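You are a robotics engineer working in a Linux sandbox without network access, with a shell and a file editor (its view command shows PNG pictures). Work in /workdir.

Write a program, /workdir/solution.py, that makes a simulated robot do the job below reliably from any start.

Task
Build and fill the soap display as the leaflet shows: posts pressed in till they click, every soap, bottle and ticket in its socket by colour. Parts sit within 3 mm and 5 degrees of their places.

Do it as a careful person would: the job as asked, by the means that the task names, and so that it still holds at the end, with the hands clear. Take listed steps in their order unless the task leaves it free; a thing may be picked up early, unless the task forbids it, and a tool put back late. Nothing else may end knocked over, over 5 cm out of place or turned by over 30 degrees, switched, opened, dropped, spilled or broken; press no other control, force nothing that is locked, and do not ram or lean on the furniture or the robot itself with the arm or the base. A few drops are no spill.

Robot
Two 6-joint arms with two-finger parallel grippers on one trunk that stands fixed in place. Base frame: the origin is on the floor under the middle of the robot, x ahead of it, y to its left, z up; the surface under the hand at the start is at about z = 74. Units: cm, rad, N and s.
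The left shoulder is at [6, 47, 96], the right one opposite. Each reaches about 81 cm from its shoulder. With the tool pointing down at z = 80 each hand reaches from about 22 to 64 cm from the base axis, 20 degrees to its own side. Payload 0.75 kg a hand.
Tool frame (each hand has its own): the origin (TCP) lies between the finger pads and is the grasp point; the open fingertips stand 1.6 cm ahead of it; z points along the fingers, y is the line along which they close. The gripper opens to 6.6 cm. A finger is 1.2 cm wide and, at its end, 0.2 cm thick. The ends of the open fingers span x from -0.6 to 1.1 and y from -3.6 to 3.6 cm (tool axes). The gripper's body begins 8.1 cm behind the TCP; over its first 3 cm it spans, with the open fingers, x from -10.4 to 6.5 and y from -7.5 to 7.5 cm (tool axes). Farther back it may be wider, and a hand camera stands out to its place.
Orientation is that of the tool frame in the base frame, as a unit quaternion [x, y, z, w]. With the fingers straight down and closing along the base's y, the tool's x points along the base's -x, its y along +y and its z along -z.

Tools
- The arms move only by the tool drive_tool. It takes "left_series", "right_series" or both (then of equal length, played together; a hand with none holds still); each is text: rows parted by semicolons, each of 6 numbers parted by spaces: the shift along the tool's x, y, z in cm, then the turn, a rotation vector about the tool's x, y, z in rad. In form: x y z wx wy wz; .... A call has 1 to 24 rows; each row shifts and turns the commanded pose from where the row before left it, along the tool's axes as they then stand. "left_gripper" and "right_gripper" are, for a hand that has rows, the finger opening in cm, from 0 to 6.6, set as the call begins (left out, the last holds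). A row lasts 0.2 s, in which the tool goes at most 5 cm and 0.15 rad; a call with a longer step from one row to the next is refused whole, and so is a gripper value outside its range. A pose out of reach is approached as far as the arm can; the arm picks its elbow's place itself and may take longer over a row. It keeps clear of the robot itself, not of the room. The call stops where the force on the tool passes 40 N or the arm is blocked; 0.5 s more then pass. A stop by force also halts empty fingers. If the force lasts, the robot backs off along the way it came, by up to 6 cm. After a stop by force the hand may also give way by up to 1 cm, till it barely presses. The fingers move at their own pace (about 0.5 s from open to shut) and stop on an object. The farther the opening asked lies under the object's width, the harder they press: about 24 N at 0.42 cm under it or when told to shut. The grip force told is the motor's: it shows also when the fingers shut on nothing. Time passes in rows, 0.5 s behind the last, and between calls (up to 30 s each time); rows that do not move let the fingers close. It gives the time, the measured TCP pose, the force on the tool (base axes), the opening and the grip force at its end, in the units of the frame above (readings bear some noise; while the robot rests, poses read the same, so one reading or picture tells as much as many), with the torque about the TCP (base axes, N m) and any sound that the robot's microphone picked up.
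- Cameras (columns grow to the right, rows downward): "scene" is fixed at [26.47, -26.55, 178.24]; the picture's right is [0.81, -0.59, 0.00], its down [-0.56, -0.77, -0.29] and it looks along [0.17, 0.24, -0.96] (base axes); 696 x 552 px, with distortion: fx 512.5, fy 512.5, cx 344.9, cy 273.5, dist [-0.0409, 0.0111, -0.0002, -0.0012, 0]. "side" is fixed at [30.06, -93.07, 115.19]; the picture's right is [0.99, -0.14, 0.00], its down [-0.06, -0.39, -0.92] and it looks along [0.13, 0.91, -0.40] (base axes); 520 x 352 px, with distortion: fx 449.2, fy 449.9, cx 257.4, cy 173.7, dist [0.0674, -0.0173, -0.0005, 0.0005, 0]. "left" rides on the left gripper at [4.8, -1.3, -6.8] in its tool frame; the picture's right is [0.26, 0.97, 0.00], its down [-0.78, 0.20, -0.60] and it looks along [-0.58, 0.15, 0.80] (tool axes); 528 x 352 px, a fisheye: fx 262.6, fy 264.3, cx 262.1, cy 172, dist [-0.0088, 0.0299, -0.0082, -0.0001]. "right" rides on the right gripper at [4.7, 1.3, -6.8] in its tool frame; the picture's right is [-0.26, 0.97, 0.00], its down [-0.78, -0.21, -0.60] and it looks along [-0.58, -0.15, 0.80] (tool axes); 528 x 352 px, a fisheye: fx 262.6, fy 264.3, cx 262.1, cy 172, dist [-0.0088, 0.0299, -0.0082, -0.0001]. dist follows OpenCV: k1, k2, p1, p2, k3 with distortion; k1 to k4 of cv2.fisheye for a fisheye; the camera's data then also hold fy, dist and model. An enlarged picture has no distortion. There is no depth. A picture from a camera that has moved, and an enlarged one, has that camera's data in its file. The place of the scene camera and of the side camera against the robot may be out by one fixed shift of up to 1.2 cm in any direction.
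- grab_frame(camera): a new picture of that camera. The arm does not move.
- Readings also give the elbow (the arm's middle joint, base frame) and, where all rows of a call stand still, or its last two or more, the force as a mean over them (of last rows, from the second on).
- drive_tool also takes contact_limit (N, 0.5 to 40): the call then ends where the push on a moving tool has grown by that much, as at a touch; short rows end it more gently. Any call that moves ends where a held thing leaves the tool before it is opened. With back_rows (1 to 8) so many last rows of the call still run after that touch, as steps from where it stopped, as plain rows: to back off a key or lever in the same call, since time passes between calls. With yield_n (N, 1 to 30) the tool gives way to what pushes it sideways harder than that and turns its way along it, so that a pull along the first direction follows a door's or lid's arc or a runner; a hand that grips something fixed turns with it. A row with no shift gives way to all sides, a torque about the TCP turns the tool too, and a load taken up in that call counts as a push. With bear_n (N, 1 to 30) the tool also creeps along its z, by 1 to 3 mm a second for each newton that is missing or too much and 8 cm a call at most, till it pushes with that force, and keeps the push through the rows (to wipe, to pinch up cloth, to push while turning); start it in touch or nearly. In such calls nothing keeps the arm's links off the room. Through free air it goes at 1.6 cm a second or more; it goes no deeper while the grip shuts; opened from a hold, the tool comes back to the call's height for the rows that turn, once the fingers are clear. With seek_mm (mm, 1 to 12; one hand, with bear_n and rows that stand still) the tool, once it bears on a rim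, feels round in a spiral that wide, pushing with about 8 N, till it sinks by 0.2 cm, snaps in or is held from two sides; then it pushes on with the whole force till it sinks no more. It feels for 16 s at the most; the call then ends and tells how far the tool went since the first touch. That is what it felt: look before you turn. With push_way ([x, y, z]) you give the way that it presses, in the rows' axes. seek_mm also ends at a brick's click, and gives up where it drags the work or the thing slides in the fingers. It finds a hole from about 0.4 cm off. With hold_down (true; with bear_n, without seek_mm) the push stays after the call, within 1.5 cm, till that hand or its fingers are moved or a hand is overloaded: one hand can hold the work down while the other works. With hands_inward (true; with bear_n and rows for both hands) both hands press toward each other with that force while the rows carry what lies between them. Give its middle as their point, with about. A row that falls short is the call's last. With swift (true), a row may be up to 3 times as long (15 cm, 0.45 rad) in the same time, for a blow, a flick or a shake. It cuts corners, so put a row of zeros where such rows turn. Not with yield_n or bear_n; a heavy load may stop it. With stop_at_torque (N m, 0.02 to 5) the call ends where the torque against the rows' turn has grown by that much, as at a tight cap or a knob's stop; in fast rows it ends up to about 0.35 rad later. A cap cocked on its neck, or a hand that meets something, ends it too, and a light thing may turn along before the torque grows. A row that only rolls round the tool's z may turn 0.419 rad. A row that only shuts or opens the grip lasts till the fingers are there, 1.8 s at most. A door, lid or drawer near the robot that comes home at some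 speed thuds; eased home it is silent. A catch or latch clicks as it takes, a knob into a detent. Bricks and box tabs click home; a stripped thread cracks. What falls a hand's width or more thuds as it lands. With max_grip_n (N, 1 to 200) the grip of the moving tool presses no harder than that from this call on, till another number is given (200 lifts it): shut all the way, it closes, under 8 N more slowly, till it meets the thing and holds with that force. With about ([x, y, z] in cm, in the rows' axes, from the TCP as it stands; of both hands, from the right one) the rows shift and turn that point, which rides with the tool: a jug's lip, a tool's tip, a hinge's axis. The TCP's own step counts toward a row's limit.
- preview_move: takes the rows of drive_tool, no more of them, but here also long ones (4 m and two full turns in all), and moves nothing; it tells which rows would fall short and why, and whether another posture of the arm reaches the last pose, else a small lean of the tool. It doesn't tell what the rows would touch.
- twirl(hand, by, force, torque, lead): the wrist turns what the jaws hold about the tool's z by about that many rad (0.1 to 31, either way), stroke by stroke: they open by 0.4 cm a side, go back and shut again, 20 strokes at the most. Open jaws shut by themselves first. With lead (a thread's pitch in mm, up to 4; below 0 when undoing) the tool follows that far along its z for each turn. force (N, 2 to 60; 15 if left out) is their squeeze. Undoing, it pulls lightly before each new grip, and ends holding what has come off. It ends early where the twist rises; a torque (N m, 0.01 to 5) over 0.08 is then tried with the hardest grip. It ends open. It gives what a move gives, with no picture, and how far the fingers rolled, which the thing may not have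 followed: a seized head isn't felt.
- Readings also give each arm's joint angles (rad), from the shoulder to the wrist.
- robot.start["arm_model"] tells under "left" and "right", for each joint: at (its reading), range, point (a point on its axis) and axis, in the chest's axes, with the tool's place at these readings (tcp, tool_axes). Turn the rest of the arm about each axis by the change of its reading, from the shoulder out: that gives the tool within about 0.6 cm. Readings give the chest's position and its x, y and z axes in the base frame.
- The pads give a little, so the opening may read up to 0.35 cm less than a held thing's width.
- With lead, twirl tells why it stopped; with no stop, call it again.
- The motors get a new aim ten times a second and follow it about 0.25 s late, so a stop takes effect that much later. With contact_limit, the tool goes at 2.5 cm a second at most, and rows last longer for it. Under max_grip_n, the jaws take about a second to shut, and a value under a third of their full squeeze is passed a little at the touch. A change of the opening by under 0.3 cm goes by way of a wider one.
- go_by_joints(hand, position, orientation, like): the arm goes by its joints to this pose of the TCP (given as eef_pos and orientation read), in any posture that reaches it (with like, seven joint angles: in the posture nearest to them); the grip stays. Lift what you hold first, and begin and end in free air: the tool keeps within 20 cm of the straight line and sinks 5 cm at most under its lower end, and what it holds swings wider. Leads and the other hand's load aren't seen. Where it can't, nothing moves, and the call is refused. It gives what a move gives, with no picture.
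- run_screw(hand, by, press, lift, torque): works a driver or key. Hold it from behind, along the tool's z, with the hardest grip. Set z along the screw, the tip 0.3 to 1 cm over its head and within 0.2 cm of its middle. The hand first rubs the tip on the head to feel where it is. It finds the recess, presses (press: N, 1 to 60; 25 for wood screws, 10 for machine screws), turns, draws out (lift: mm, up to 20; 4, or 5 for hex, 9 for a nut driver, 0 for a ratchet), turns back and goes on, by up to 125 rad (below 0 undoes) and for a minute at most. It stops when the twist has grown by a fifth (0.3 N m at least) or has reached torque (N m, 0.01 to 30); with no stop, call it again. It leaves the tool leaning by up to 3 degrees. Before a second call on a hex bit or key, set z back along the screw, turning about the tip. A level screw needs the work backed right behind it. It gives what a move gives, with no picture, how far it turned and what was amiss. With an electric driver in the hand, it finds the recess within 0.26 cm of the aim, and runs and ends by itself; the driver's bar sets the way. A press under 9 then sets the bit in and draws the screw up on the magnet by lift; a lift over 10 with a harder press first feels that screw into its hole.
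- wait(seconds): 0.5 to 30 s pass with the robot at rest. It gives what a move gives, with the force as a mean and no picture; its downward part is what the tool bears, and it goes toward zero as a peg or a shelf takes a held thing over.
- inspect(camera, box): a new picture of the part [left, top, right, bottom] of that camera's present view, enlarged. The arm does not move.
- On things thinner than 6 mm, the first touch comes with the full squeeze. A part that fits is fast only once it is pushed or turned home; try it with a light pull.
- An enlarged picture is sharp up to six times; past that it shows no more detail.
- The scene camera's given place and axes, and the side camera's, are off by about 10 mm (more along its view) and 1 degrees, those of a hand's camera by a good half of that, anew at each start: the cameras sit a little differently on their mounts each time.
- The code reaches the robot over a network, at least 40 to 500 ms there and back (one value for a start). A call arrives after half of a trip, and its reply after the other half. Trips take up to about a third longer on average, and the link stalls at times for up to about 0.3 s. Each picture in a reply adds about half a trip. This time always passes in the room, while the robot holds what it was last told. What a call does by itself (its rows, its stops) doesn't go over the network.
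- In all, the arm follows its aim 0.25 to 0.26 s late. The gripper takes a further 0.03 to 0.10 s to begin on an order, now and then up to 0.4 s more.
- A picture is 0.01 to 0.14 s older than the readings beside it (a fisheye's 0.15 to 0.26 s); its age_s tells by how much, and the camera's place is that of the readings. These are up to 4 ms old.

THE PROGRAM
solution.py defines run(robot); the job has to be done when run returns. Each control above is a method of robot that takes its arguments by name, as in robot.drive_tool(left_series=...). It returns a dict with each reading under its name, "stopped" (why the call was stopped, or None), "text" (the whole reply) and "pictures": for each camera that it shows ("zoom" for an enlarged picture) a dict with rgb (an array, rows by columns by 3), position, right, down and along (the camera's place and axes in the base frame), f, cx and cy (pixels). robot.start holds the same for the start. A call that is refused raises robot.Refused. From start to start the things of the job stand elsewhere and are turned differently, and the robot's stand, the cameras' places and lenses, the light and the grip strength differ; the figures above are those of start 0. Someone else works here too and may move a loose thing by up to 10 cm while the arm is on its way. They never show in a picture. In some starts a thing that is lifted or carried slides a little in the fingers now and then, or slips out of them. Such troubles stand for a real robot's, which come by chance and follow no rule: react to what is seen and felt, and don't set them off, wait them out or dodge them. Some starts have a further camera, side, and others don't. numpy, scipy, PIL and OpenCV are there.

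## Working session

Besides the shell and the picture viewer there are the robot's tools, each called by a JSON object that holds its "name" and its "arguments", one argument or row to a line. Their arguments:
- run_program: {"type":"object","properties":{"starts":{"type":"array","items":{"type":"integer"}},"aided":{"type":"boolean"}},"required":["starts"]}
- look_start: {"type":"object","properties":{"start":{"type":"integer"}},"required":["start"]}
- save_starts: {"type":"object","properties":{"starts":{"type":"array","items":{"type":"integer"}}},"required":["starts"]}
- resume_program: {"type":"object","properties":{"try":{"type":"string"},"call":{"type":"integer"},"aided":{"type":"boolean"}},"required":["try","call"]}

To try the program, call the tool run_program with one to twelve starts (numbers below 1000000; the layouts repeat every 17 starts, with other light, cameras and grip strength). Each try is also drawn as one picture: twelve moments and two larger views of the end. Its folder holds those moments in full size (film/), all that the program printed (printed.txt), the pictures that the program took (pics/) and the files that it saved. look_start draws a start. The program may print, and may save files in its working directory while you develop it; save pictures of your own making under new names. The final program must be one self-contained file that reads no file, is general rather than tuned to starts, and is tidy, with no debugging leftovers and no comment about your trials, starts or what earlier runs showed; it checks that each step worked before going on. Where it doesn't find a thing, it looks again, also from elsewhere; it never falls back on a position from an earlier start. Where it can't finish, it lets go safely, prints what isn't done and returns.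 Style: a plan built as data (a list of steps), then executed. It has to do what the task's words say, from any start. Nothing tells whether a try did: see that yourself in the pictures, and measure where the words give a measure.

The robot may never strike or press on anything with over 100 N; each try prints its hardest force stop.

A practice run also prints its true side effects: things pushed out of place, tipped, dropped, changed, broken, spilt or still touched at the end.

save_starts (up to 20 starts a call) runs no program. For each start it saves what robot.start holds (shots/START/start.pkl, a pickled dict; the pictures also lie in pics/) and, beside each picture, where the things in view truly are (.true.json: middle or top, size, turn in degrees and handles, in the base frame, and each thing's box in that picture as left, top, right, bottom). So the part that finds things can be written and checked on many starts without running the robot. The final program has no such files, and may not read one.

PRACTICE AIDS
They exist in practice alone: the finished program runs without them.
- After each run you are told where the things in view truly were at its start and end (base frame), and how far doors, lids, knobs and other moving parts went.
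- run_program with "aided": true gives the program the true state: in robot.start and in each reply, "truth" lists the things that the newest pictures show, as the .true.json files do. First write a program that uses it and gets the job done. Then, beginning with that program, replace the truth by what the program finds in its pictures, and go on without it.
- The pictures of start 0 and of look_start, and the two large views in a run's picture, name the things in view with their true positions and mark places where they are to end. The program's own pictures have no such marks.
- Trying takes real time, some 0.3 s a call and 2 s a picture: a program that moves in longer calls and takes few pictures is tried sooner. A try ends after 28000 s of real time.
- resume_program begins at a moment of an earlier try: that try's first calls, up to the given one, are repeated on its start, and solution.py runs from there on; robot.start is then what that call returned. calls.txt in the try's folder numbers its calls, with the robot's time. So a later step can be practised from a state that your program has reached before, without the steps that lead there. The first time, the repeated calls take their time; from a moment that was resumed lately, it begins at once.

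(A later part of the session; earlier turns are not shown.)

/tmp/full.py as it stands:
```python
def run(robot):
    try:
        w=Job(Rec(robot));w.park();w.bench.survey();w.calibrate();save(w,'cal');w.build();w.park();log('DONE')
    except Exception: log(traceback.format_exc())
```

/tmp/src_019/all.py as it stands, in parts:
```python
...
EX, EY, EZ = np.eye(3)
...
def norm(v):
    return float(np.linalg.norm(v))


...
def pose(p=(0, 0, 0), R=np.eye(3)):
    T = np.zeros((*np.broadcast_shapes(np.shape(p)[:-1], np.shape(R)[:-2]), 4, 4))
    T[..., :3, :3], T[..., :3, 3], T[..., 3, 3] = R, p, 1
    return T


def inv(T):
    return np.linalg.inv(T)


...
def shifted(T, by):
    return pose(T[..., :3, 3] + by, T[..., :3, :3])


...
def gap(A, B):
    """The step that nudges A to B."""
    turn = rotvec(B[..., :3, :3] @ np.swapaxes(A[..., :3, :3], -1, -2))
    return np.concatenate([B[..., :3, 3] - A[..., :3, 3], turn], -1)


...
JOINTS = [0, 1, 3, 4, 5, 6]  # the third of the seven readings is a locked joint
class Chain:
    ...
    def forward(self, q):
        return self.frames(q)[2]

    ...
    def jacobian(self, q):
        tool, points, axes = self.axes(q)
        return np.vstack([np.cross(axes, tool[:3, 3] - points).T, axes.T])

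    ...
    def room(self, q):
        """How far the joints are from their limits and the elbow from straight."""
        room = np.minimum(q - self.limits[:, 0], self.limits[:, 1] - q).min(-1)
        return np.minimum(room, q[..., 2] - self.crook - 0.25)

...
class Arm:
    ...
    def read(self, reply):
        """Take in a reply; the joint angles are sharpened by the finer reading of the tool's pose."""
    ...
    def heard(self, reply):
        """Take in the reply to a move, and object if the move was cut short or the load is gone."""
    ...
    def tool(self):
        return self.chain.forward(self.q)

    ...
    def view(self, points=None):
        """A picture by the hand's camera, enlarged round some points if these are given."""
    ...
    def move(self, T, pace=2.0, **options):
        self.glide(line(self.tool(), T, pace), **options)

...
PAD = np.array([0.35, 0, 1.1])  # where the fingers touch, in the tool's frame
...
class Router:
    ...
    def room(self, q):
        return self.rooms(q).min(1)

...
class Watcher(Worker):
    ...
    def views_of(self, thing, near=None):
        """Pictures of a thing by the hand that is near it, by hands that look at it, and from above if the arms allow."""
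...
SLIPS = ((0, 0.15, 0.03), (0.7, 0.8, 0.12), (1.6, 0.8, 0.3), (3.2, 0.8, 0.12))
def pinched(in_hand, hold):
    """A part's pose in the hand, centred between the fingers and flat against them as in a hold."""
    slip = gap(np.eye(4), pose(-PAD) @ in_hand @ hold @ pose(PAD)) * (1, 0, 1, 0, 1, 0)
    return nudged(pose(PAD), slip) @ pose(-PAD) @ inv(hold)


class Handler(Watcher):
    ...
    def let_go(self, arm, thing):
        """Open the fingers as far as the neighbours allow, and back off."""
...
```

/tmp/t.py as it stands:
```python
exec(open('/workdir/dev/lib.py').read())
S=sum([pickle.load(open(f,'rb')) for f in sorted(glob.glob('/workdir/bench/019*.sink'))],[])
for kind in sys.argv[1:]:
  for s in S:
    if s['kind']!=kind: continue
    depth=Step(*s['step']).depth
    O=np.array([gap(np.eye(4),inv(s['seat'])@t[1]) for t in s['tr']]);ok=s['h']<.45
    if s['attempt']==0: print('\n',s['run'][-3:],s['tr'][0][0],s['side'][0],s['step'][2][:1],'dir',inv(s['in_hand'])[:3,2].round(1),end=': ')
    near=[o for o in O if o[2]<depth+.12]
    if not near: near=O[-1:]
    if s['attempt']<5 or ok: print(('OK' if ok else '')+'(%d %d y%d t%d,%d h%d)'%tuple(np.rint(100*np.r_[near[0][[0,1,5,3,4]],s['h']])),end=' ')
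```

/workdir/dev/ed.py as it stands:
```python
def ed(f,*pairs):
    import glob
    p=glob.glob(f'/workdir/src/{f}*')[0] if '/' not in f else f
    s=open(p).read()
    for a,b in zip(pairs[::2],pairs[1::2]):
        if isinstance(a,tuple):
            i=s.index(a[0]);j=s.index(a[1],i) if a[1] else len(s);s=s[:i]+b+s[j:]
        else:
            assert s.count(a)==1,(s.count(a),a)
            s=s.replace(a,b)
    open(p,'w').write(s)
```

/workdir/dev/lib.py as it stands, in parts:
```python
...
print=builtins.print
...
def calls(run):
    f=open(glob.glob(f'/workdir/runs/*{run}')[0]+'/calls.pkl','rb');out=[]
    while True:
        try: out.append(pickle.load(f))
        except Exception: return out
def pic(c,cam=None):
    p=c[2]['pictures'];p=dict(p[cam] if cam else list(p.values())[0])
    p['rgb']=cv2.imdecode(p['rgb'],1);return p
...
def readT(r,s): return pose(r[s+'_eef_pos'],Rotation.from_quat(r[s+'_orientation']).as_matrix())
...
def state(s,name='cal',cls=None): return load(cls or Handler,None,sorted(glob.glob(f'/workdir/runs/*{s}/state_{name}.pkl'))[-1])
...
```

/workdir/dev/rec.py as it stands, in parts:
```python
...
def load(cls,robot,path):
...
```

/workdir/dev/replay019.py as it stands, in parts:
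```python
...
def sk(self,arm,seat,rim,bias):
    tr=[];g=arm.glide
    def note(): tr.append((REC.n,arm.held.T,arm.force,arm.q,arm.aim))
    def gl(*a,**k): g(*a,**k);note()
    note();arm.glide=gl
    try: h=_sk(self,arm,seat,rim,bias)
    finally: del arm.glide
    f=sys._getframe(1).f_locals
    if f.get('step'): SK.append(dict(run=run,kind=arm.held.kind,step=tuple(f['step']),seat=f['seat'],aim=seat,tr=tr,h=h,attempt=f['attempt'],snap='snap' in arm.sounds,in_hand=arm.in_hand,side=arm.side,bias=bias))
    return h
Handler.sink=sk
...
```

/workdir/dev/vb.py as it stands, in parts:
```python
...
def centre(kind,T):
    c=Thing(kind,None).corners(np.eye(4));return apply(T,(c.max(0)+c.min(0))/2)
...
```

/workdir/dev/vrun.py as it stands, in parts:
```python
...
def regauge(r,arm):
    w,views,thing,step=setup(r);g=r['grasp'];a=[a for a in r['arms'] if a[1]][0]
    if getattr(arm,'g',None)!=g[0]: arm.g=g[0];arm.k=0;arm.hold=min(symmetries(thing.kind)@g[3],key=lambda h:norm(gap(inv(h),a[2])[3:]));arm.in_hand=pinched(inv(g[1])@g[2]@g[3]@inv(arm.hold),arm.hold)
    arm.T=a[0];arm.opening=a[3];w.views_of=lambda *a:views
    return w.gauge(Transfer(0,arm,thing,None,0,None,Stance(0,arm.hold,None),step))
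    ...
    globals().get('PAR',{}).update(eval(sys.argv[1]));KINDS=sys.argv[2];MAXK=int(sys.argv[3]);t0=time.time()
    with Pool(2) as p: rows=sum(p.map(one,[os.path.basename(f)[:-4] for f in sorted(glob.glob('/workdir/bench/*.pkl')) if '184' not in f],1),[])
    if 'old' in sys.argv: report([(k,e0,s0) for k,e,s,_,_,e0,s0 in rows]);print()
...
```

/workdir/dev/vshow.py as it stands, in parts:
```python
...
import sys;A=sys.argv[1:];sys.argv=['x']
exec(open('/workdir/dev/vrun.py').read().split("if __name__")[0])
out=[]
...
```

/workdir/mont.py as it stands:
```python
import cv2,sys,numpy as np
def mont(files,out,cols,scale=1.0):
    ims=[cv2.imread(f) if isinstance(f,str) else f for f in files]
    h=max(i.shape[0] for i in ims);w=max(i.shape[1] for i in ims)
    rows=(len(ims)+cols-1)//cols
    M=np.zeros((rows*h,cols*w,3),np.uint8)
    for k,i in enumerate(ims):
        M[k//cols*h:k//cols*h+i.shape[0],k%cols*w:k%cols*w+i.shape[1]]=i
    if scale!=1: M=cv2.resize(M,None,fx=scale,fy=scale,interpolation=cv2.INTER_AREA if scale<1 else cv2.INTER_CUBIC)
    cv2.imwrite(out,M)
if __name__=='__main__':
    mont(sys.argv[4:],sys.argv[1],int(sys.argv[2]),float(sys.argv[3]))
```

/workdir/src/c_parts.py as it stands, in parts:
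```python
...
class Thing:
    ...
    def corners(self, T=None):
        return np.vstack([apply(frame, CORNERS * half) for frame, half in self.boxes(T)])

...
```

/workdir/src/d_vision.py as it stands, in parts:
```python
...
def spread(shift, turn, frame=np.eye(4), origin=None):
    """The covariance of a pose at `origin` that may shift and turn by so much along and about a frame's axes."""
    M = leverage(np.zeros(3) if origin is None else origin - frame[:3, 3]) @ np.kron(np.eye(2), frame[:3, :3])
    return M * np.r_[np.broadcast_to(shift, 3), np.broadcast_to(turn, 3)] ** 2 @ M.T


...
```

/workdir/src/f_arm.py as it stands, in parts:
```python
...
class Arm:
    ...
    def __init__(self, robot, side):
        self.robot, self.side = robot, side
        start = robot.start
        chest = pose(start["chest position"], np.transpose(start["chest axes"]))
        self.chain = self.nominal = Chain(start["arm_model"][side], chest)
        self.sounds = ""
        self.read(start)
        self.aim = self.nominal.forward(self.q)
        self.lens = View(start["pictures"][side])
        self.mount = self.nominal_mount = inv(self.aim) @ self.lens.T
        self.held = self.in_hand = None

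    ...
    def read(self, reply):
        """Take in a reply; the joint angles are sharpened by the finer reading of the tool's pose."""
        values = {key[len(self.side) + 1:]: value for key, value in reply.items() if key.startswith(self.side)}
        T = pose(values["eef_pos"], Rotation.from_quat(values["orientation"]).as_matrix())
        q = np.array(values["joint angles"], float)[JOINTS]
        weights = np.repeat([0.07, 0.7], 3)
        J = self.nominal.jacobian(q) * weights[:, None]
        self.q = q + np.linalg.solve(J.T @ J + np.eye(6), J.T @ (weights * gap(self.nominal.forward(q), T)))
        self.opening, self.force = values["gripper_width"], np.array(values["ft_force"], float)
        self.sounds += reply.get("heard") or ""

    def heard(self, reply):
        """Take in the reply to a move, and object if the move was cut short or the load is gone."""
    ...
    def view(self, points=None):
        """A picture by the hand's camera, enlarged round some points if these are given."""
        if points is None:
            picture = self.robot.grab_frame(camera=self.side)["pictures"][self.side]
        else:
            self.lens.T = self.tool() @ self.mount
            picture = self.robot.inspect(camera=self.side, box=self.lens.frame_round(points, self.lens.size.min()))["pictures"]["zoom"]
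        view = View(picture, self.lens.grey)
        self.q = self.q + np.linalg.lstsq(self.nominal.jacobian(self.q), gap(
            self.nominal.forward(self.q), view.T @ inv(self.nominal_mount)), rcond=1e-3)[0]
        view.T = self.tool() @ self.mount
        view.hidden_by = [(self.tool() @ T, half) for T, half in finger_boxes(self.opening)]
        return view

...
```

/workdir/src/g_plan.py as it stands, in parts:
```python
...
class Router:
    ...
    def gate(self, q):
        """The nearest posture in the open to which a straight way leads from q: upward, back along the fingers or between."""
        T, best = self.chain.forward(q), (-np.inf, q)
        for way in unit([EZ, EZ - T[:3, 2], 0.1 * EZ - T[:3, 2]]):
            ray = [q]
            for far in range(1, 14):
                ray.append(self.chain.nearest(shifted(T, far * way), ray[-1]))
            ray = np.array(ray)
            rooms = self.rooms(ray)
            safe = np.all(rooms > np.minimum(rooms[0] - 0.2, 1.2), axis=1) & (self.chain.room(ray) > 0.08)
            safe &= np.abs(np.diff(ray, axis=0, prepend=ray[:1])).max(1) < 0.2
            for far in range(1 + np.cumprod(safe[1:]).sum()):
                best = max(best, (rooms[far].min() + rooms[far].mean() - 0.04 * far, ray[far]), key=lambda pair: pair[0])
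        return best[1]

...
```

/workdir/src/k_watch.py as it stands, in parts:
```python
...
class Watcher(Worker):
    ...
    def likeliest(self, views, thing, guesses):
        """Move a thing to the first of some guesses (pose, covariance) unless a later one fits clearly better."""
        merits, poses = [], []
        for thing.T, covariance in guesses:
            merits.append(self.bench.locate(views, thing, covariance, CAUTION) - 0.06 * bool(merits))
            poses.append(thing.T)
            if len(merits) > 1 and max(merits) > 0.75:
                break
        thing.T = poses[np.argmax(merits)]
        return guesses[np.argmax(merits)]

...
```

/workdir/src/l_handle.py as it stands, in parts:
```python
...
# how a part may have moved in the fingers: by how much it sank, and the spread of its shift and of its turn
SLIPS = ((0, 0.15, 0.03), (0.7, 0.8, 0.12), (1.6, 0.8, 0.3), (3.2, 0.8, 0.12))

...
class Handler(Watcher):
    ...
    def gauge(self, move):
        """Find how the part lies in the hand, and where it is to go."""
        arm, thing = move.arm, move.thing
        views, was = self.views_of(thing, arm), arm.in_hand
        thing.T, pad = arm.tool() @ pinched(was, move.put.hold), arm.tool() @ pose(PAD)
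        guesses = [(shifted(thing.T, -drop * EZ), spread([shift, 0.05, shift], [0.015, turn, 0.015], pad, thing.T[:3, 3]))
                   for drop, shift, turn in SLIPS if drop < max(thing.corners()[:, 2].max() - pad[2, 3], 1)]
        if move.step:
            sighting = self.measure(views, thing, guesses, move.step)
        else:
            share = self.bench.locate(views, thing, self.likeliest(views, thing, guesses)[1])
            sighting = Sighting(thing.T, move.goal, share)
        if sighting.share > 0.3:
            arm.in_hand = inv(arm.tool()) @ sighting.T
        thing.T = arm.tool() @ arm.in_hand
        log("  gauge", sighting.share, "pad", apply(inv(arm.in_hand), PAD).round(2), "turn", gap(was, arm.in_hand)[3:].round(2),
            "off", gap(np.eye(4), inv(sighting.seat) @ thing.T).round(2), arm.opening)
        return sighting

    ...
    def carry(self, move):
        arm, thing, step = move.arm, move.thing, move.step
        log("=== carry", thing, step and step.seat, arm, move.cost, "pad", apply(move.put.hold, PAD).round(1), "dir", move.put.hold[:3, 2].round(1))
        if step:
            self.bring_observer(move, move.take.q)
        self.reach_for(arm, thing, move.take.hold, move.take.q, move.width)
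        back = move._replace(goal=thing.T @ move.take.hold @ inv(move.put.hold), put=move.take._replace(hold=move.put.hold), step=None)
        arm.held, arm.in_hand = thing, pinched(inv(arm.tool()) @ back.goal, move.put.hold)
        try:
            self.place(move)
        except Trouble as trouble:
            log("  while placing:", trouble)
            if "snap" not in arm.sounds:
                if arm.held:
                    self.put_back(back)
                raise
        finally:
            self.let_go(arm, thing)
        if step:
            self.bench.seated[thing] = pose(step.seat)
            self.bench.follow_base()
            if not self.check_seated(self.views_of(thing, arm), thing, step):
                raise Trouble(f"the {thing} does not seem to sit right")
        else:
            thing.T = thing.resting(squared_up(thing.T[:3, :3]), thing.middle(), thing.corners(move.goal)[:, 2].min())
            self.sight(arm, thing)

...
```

```bash
cd /workdir && cat > /tmp/t6.py <<'E'
exec(open('/workdir/dev/lib.py').read());exec(open('/workdir/dev/vb.py').read())
run='019_start188';w=state(run,'cal',Job);a=w.arms[1]
s=[s for s in pickle.load(open(f'bench/{run}.sink','rb')) if s['tr'][0][0]==272][0]
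f=open(f'runs/{run}/calls.pkl','rb');pq=0
for n in range(294):
    name,k,r=pickle.load(f)
    if n<263: continue
    t=[t for t in r.get('truth') or [] if t['name']=='shelf support' and t['centre'][1]<-10]
    if name=='drive_tool' and 'right_series' in k: a.read(r);F=np.r_[r['right_ft_force'],100*np.array(r['right_torque'])]
    elif k.get('camera')=='right':
        a.robot=type('R',(),dict(grab_frame=lambda s,camera:dict(pictures={camera:pic((name,k,r))})))();a.view();F=0*F
    else: continue
    c=centre('support',a.tool()@s['in_hand'])
    print(n,name[:4],(t[0]['centre']-c).round(2),'z %.2f'%c[2],'dq',np.int32(1000*(a.q-pq)),'tau',(a.chain.jacobian(a.q).T@F/100).round(2));pq=a.q
print(a.q,a.chain.jacobian(a.q)[:3].round(0))
E
python3 /tmp/t6.py
```

```text
263 driv [ 0.32  1.22 -0.05] z 80.15 dq [   72   834  1654  1567  1224 -2442] tau [ 1.56 -0.79  1.61 -0.73  1.46  0.12]
264 driv [ 0.27  1.21 -0.05] z 80.05 dq [ 0  5 -3  2  2 -5] tau [ 2.74 -2.24  1.29 -0.51  2.43  0.1 ]
265 driv [ 0.24  1.2  -0.04] z 80.04 dq [ 0  2 -1  3  2 -3] tau [ 1.24 -4.3   0.3   0.05  2.74  0.29]
266 driv [ 0.33  1.2  -0.06] z 80.06 dq [ 0  0  0  0  1 -1] tau [ 0.39  0.11  0.15 -0.12 -0.09 -0.12]
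267 driv [ 0.25  1.2  -0.02] z 81.12 dq [  0 -28   9  -7   0  22] tau [-1.66  2.4  -0.83  0.36 -2.22 -0.07]
268 grab [0.1  1.1  0.06] z 81.04 dq [  2   5 -10  -2   0   7] tau [0. 0. 0. 0. 0. 0.]
271 driv [ 0.24  1.19 -0.07] z 80.27 dq [ -3  12   5   3  -4 -17] tau [ 1.74 -1.2   1.22 -0.6   1.67  0.05]
272 driv [0.3  1.27 0.06] z 80.14 dq [-1  3 -5 -1 -2  1] tau [ 1.97 -0.28  1.76 -0.83  1.3   0.1 ]
273 driv [0.3  1.23 0.03] z 80.07 dq [ -1  11 -13   3   9  -4] tau [ 1.38 -2.1   1.08 -0.49  1.91  0.1 ]
274 driv [ 0.25  1.23 -0.05] z 80.05 dq [ 0  2 -4 -1  1  0] tau [ 2.19 -3.94  0.69 -0.22  3.09  0.03]
275 driv [0.23 1.22 0.02] z 80.08 dq [ 0  1 -1  4  0  0] tau [-0.8   0.31 -0.94  0.42 -0.73  0.05]
276 driv [ 0.23  1.26 -0.04] z 81.24 dq [  0 -31  13  -4   0  21] tau [-1.8   2.02 -1.12  0.53 -1.92 -0.08]
277 grab [0.08 1.13 0.05] z 81.15 dq [  2   5 -11  -4  -1   8] tau [0. 0. 0. 0. 0. 0.]
280 driv [ 0.25  1.24 -0.07] z 80.27 dq [ -1   7  18   6 -10 -30] tau [ 0.01 -0.83  0.54 -0.28  0.85  0.07]
281 driv [0.31 1.25 0.01] z 80.29 dq [ 3 -1  3  1  0  6] tau [ 0.83 -0.92  0.87 -0.48  1.17  0.03]
282 driv [ 0.28  1.28 -0.05] z 80.15 dq [ 1  1  0 -5  0 -4] tau [ 1.05 -1.07  0.93 -0.42  1.3   0.12]
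283 driv [ 0.23  1.23 -0.05] z 80.05 dq [  0   6  -2   7   4 -11] tau [ 0.6  -2.58  0.83 -0.31  1.88  0.1 ]
284 driv [ 0.29  1.28 -0.03] z 80.03 dq [ 0  4 -6 -1  5  0] tau [ 0.43 -4.99 -0.    0.05  2.77  0.16]
285 driv [ 0.29  1.27 -0.05] z 80.05 dq [0 0 0 1 1 0] tau [ 0.43  0.17  0.63 -0.29  0.2   0.04]
286 driv [ 0.29  1.28 -0.06] z 81.16 dq [  0 -29   9  -7   0  23] tau [-1.36  2.33 -0.82  0.38 -2.07 -0.07]
287 grab [0.15 1.16 0.02] z 81.08 dq [  2   5 -10  -3  -1   7] tau [0. 0. 0. 0. 0. 0.]
290 driv [0.25 1.25 0.  ] z 80.30 dq [ -2   9  13   1  -3 -25] tau [ 0.28 -1.23  0.17 -0.09  0.93  0.06]
291 driv [ 0.25  1.29 -0.05] z 80.25 dq [-5  1  1  3  0 -2] tau [ 0.71 -1.3   0.13 -0.03  0.85  0.06]
292 driv [ 0.29  1.18 -0.02] z 79.82 dq [-1  9  0  3  0 -5] tau [ 1.57 -1.32  0.86 -0.38  1.43  0.06]
293 driv [ 0.3   1.18 -0.01] z 79.41 dq [  0  10  -1   5   0 -10] tau [ 1.4  -1.67  0.82 -0.36  1.53  0.04]
[ 0.066  0.853  1.655  1.577  1.23  -2.467] [[-22. -15. -30.  15. -12.   0.]
 [ 46.  -1.  -2.   2.   6.  -0.]
 [ -0. -48. -21.  11.  15.   0.]]
```

```bash
cd /workdir && cat > /tmp/t7.py <<'E'
exec(open('/workdir/dev/lib.py').read())
run='019_start188';w=state(run,'cal',Job);a=w.arms[1]
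f=open(f'runs/{run}/calls.pkl','rb');m=0
for n in range(500):
    name,k,r=pickle.load(f)
    if 'right_eef_pos' in r: last=r
    if n==0 or k.get('camera')=='right':
        m+=1
        if m%3!=1: continue
        p=r['pictures'].get('right') or r['pictures']['zoom'];C=pose(p['position'],Rotation.from_matrix(np.c_[p['right'],p['down'],p['along']]).as_matrix())
        T=readT(last,'right');qj=np.array(last['right_joint angles'])[JOINTS]
        print(n,'cam-vs-read',gap(T,C@inv(a.nominal_mount)),'fk-vs-read',gap(T,a.nominal.forward(qj)),qj.round(1))
print({k:v for k,v in p.items() if k!='rgb'})
E
python3 /tmp/t7.py
```

```text
0 cam-vs-read [ 0.    -0.001  0.002 -0.001 -0.    -0.   ] fk-vs-read [ 0.009 -0.02   0.012 -0.001 -0.    -0.001] [0.7 0.1 1.4 0.  1.6 0.7]
56 cam-vs-read [ 0.21   0.087  0.02  -0.003 -0.    -0.003] fk-vs-read [ 0.021 -0.013  0.001  0.001 -0.001 -0.001] [ 1.   1.1  0.8 -1.1  1.9 -1.9]
65 cam-vs-read [-0.079  0.108  0.032 -0.001 -0.002 -0.001] fk-vs-read [-0.04   0.009  0.008  0.    -0.001  0.001] [0.5 0.9 0.7 0.5 1.5 1.2]
74 cam-vs-read [-0.031 -0.009 -0.082 -0.    -0.    -0.   ] fk-vs-read [-0.007 -0.013  0.005 -0.     0.001 -0.001] [ 0.8 -0.1  2.3  3.  -0.7 -2.2]
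96 cam-vs-read [-0.008  0.189  0.019 -0.004 -0.002  0.002] fk-vs-read [-0.017  0.043  0.017  0.001 -0.001  0.001] [-0.2  0.6  1.5  0.5  1.   1.4]
126 cam-vs-read [ 0.158  0.135 -0.089 -0.001  0.001  0.001] fk-vs-read [-0.004  0.004  0.034  0.001 -0.001 -0.001] [ 0.5  1.1  1.   1.6  0.9 -2. ]
161 cam-vs-read [ 0.131  0.11  -0.079 -0.003  0.001  0.   ] fk-vs-read [ 0.009 -0.024 -0.045 -0.001 -0.002 -0.002] [ 0.5  1.1  1.   1.7  0.9 -2.1]
195 cam-vs-read [ 0.173  0.135 -0.075 -0.002 -0.     0.002] fk-vs-read [-0.027 -0.013 -0.1   -0.002 -0.001  0.   ] [ 0.5  1.1  1.1  1.8  0.9 -2.2]
216 cam-vs-read [ 0.158  0.11  -0.09  -0.003  0.001  0.002] fk-vs-read [-0.076  0.019 -0.026 -0.002  0.001  0.001] [ 0.1  0.7  1.7  1.5  1.2 -2.4]
245 cam-vs-read [ 0.157  0.127 -0.052 -0.001  0.     0.   ] fk-vs-read [-0.042  0.047 -0.018 -0.001 -0.002 -0.   ] [ 0.1  0.8  1.7  1.5  1.2 -2.4]
277 cam-vs-read [ 0.142  0.125 -0.077 -0.002  0.002  0.004] fk-vs-read [-0.023 -0.053  0.006 -0.001 -0.001  0.001] [ 0.1  0.8  1.6  1.6  1.2 -2.4]
302 cam-vs-read [ 0.166  0.114 -0.084 -0.002  0.001  0.003] fk-vs-read [-0.013 -0.04  -0.009 -0.001 -0.001  0.001] [-0.   0.8  1.7  1.5  1.3 -2.5]
327 cam-vs-read [ 0.107  0.06  -0.059 -0.001  0.001  0.001] fk-vs-read [-0.059  0.003 -0.048 -0.    -0.     0.   ] [ 0.4  0.8  1.3  0.8  0.9 -1.5]
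346 cam-vs-read [ 0.159  0.165 -0.023 -0.004  0.001  0.001] fk-vs-read [-0.027 -0.001 -0.046 -0.001  0.     0.001] [ 0.2  0.4  2.  -0.1  0.6 -2.7]
375 cam-vs-read [ 0.16   0.109  0.03  -0.005  0.001  0.001] fk-vs-read [-0.014 -0.034 -0.039 -0.002 -0.001  0.002] [ 0.7  0.3  2.1 -0.2  0.7 -1.7]
400 cam-vs-read [-0.068 -0.017  0.009 -0.001 -0.001  0.001] fk-vs-read [-0.025  0.051 -0.016  0.    -0.     0.003] [0.1 0.6 1.6 0.1 1.2 0.2]
434 cam-vs-read [ 0.159  0.18  -0.089 -0.003  0.001  0.002] fk-vs-read [ 0.047 -0.042  0.017  0.    -0.001 -0.001] [ 0.4  0.9  1.3  1.6  1.3 -2.2]
468 cam-vs-read [ 0.146  0.164 -0.089 -0.002  0.     0.001] fk-vs-read [-0.009  0.001 -0.021 -0.001 -0.002 -0.001] [ 0.3  0.9  1.4  1.6  1.4 -2.2]
494 cam-vs-read [ 0.107  0.177  0.053 -0.002 -0.     0.003] fk-vs-read [-0.009  0.01   0.069 -0.    -0.003  0.001] [ 0.5  0.7  2.  -1.3 -1.4  0.4]
{'position': array([ 36.07, -17.72,  84.88]), 'right': array([-0.959, -0.136,  0.247]), 'down': array([ 0.28 , -0.576,  0.768]), 'along': array([0.038, 0.806, 0.59 ]), 'f': 262.6, 'cx': 262.1, 'cy': 172.0, 'fy': 264.3, 'dist': array([-0.009,  0.03 , -0.008, -0.   ]), 'model': 'fisheye', 'age_s': 0.202}
```

```bash
cd /workdir && cat > /tmp/t8.py <<'E'
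exec(open('/workdir/dev/lib.py').read())
for run in ('019_start188','019_start198','019_start192'):
  f=open(f'runs/{run}/calls.pkl','rb');pend={};D={}
  for n in range(440):
    name,k,r=pickle.load(f)
    if n==100+0*len(run) and 0: print(r.keys())
    if 'right_eef_pos' not in r: continue
    for s in('left','right'):
        own=s+'_series' in k or k.get('hand')==s
        if own: pend[s]=(name+('g' if s+'_gripper' in k else ''),readT(r,s))
        elif s in pend:
            nm,T=pend.pop(s);g=gap(T,readT(r,s));D.setdefault(nm,[]).append((norm(g[:3]),norm(g[3:])))
  for nm,v in D.items(): print(run,nm,len(v),np.percentile(v,[50,90,100],axis=0).T.round(3).tolist())
f=open(f'runs/{run}/calls.pkl','rb')
for n in range(60):
    name,k,r=pickle.load(f)
    if name=='grab_frame': K=list(r)
print(K)
E
python3 /tmp/t8.py; cat /tmp/replay.log | wc -l
```

```text
019_start188 go_by_joints 10 [[0.061, 0.112, 0.114], [0.002, 0.004, 0.008]]
019_start188 drive_tool 8 [[0.066, 0.154, 0.167], [0.003, 0.004, 0.006]]
019_start198 go_by_joints 11 [[0.055, 0.122, 0.134], [0.003, 0.004, 0.005]]
019_start198 drive_tool 8 [[0.111, 0.304, 0.345], [0.002, 0.002, 0.002]]
019_start198 drive_toolg 1 [[0.028, 0.028, 0.028], [0.003, 0.003, 0.003]]
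019_start192 go_by_joints 13 [[0.045, 0.183, 0.206], [0.003, 0.006, 0.01]]
019_start192 drive_tool 8 [[0.078, 0.19, 0.294], [0.0, 0.005, 0.006]]
019_start192 drive_toolg 3 [[0.022, 0.022, 0.022], [0.0, 0.0, 0.0]]
['stopped', 'text', 'taken', 'truth', 'pictures']
12
```

```bash
cd /workdir; cp /tmp/t.py dev/sinks.py; python3 - <<'E'
exec(open('/workdir/dev/ed.py').read())
ed('f_','''        if points is None:
            picture = self.robot.grab''','''        if not self.rested:
            self.heard(self.robot.wait(seconds=0.5))
            self.rested = True
        if points is None:
            picture = self.robot.grab''',
('        self.q = self.q + np.linalg.lstsq','        view.T = self.tool()'),'',
'''        self.sounds += reply.get("heard") or ""
''','''        self.sounds += reply.get("heard") or ""
        self.rested = False
''','self.held = self.in_hand = None','self.held = self.in_hand = self.as_taken = None')
ed('l_','SLIPS = ((0, 0.15, 0.03), (0.7','SLIPS = ((0, 0.15, 0.03), (0.7',
('        views, was = self.views_of','        if move.step:\n'),'''        views, was = self.views_of(thing, arm), arm.in_hand
        taken, thing.T = (arm.tool() @ pinched(T, move.put.hold) for T in (arm.as_taken, arm.in_hand))
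        pad, half = arm.tool() @ pose(PAD), thing.shape.blocks[0][1]
        slips = [(taken, *SLIPS[0][1:])] + [(shifted(thing.T, -drop * EZ), shift, turn) for drop, shift, turn in SLIPS
                                            if drop < max(thing.corners()[:, 2].max() - pad[2, 3], 1)]
        if half.max() > 9:
            slips += [(shifted(thing.T, far * thing.T[:3, half.argmax()]), 0.8, 0.06) for far in (2, -2, 4.5, -4.5)]
        guesses = [(T, spread([shift, 0.05, shift], [0.015, turn, 0.015], pad, T[:3, 3])) for T, shift, turn in slips]
''',
'''        arm.held, arm.in_hand = thing, pinched(inv(arm.tool()) @ back.goal, move.put.hold)
''','''        arm.held = thing
        arm.in_hand = arm.as_taken = pinched(inv(arm.tool()) @ back.goal, move.put.hold)
''','''        finally:
            self.let_go(arm, thing)
        if step:''','''        finally:
            if arm.held:
                self.let_go(arm, thing)
        if step:''')
ed('k_','if len(merits) > 1 and max(merits) > 0.75:','if len(merits) > 2 and max(merits) > 0.75:')
ed('g_','(self.chain.room(ray) > 0.08)\n            safe &=','(self.chain.room(ray) > min(0.08, self.chain.room(q)))\n            safe &=')
ed('/workdir/dev/vrun.py','arm.in_hand=pinched(','arm.in_hand=arm.as_taken=pinched(',"sorted(glob.glob('/workdir/bench/*.pkl')) if '184' not in f","sorted(glob.glob('/workdir/bench/%s*.pkl'%os.environ.get('B',''))) if '184' not in f")
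E
B=019 python3 dev/vrun.py 'dict()' ticket,soap,shelf 8 old -v
```

```text
shelf gauge            n= 34 med [0.04 0.03 0.04 0.01 0.  ] p90 [3.79 0.08 0.3  0.01 0.01] bad 7 share [0.44 0.46 0.49 0.96]
soap gauge             n= 82 med [0.03 0.03 0.04 0.01 0.01] p90 [0.09 0.09 0.08 0.01 0.01] bad 0 share [0.79 0.82 0.86 0.93]
ticket gauge           n= 95 med [0.04 0.04 0.06 0.01 0.  ] p90 [0.08 0.11 0.15 0.02 0.01] bad 9 share [0.31 0.48 0.66 0.81]

dict() 76 s
shelf gauge            n= 34 med [0.02 0.04 0.04 0.01 0.  ] p90 [0.08 0.07 0.08 0.01 0.01] bad 0 share [0.93 0.93 0.94 0.97]
soap gauge             n= 82 med [0.04 0.03 0.03 0.01 0.01] p90 [0.09 0.09 0.08 0.01 0.01] bad 0 share [0.75 0.86 0.89 0.93]
ticket gauge           n= 95 med [0.03 0.04 0.05 0.01 0.  ] p90 [0.07 0.08 0.12 0.02 0.01] bad 2 share [0.34 0.62 0.72 0.84]
190 926 ticket gauge [ 0.12 -0.47 -0.04  0.09 -0.03] 0.34
202 775 ticket gauge [0.02 0.05 0.3  0.01 0.01] 0.98
```

```bash
cd /workdir && ls && wc -l src/* && cat build.sh && cat dev/full.py && cat dev/rec.py
```

```text
bench
build.sh
dev
mont.py
pics
runs
shots
solution.py
src
start0
v
   144 src/a_geom.py
   116 src/b_kin.py
   131 src/c_parts.py
   285 src/d_vision.py
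   106 src/e_survey.py
   171 src/f_arm.py
   182 src/g_plan.py
   218 src/h_bench.py
   316 src/i_planner.py
   104 src/j_work.py
   196 src/k_watch.py
   198 src/l_handle.py
   110 src/m_job.py
  2277 total
#!/bin/bash
cd /workdir; cat src/*.py dev/rec.py ${1:-/tmp/e.py} > solution.py; python3 -c "import ast;ast.parse(open('solution.py').read())"
def run(robot):
    w=Job(Rec(robot))
    def go(): w.prepare();save(w,'cal');w.build()
    finish(w,go)


# ---- development recorder
import pickle, time, builtins, traceback, sys, os
class Rec:
    def __init__(self, robot, n=0):
        global REC
        REC=self
        self._r=robot; self.start=robot.start; self.Refused=robot.Refused; self.truth=None
        self._f=open('calls.pkl','wb'); self.n=n; self.t=0; self._save('start',{},robot.start)
    def _save(self,name,k,r):
        r=dict(r)
        if r.get('pictures'):
            r['pictures']={c:dict(p,rgb=cv2.imencode('.png',p['rgb'],[cv2.IMWRITE_PNG_COMPRESSION,1])[1]) for c,p in r['pictures'].items()}
        pickle.dump((name,k,r),self._f); self._f.flush()
    def __getattr__(self,name):
        fn=getattr(self._r,name)
        def call(**k):
            if time.time()-_t0>CAP: raise TimeoutError('cap')
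            r=fn(**k); self.n+=1; self.t=r.get('time',self.t); self._save(name,k,r); self.truth=r.get('truth',self.truth)
            if r.get('stopped'): log('  !!',name,r.get('stopped'))
            for key in r:
                if 'out of reach' in key: log('  !!',r[key])
            return r
        return call
CAP=3900;_logf=None;REC=None;_t0=time.time()
def log(*a):
    global _logf
    if _logf is None: _logf=open('log.txt','w')
    with np.printoptions(precision=3,suppress=True,linewidth=250):
        builtins.print('[%d %.0f]'%((REC.n,REC.t) if REC else (0,0)),*[round(float(x),3) if isinstance(x,float) else x for x in a],file=_logf,flush=True)
class _P(pickle.Pickler):
    def persistent_id(s,o):
        if isinstance(o,Rec): return ('robot',)
        if isinstance(o,Shape): return ('shape',[k for k,v in SHAPES.items() if v is o][0])
        if isinstance(o,type) and globals().get(o.__name__) is o and o.__module__==Rec.__module__: return ('class',o.__name__)
class _U(pickle.Unpickler):
    def persistent_load(s,i):
        if i==('class','FixedCamera'): return SceneCamera
        return REC if i[0]=='robot' else SHAPES[i[1]] if i[0]=='shape' else globals()[i[1]]
def save(w,name=None):
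    if not name: w.bench.top=None
    top=getattr(w.bench,'top',None)
    if top: top.maps={}
    with open('state_%s.pkl'%(name or REC.n),'wb') as f: _P(f).dump((REC.n,w.__dict__))
    log('saved',name or '','real %.0f'%(time.time()-_t0),truth_note(w))
def load(cls,robot,path):
    r=Rec(robot) if robot else None
    n,d=_U(open(path,'rb')).load();w=cls.__new__(cls);w.__dict__.update(d)
    if r: r.n=n
    w.planner=Planner(w.arms,w.bench)
    for a in w.arms: a.sounds='';a.chain.limits[1,1]=a.nominal.limits[1,1]=1.22173+.07
    if not hasattr(w.arms[0],'lens'):
        f=open(os.path.dirname(path)+'/calls.pkl','rb');C=[pickle.load(f) for _ in range(n)]
        for a in w.arms:
            V=[View(dict(c[2]['pictures'][a.side],rgb=cv2.imdecode(c[2]['pictures'][a.side]['rgb'],1))) for c in C if c[0]=='grab_frame' and c[1]['camera']==a.side]
            a.lens=V[0];a.lens.grey=np.median([v.grey for v in V],axis=0)
    return w
def show(p,level=150):
    i=(p['rgb'] if isinstance(p,dict) else p)[:,:,::-1].astype(float); return np.ascontiguousarray(np.clip(i*level/np.percentile(i,80),0,255).astype(np.uint8))
def draw(fit,view,scale=1):
    im=cv2.resize(show(view.rgb),None,fx=scale,fy=scale,interpolation=cv2.INTER_CUBIC)
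    for c in fit.contours:
        if c.view is view:
            for p,b in zip(view.project(apply(c.thing.T,c.points)),c.belief):
                cv2.circle(im,tuple((((p+.5)*scale-.5)*8).astype(int)),6,(0,255,0) if b>.4 else (0,0,255),-1,cv2.LINE_AA,3)
    return im
def snap(fit,views,name):
    os.makedirs('fit',exist_ok=True)
    for i,v in enumerate(views): cv2.imwrite('fit/%04d_%s_%d.jpg'%(REC.n,name,i),draw(fit,v))
def truth_note(w):
    if not REC.truth: return ''
    B=[t for t in REC.truth if t['name']=='display base']
    if not B or not w.bench.seated: return ''
    B=pose(np.array(B[0]['centre'])+1.1*EZ,about_z(np.radians(B[0]['yaw'])));x,T=list(w.bench.seated.items())[-1]
    c=(x.corners(T).max(0)+x.corners(T).min(0))/2
    t=min(REC.truth,key=lambda t:norm(apply(inv(B),t['centre'])-c))
    e=apply(inv(B),t['centre'])-c
    return 'TRUTH %s %s tilt %s'%(t['name'],e.round(1),t.get('tilt')) if norm(e)<2 else ''
def resume(robot):
    """load the saved state that fits the robot's present readings"""
    import glob,json
    key=json.load(open('/workdir/dev/resume.json'))
    return load(Job,robot,key)
def print(*a): log('PRINT',*a)
def reload(robot,path):
    w=load(Job,robot,path)
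    for k in('setbacks','actions','strokes'): w.__dict__.setdefault(k,Counter())
    w.__dict__.setdefault('arranged_for',None);w.bench.__dict__.setdefault('missing',[])
    return w
def finish(w,fn):
    try: fn()
    except Exception: log(traceback.format_exc())
    try:
        w.withdraw();log('DONE; undone:',[(s.paint,s.kind) for s in w.undone()])
    except Exception: log(traceback.format_exc())
```

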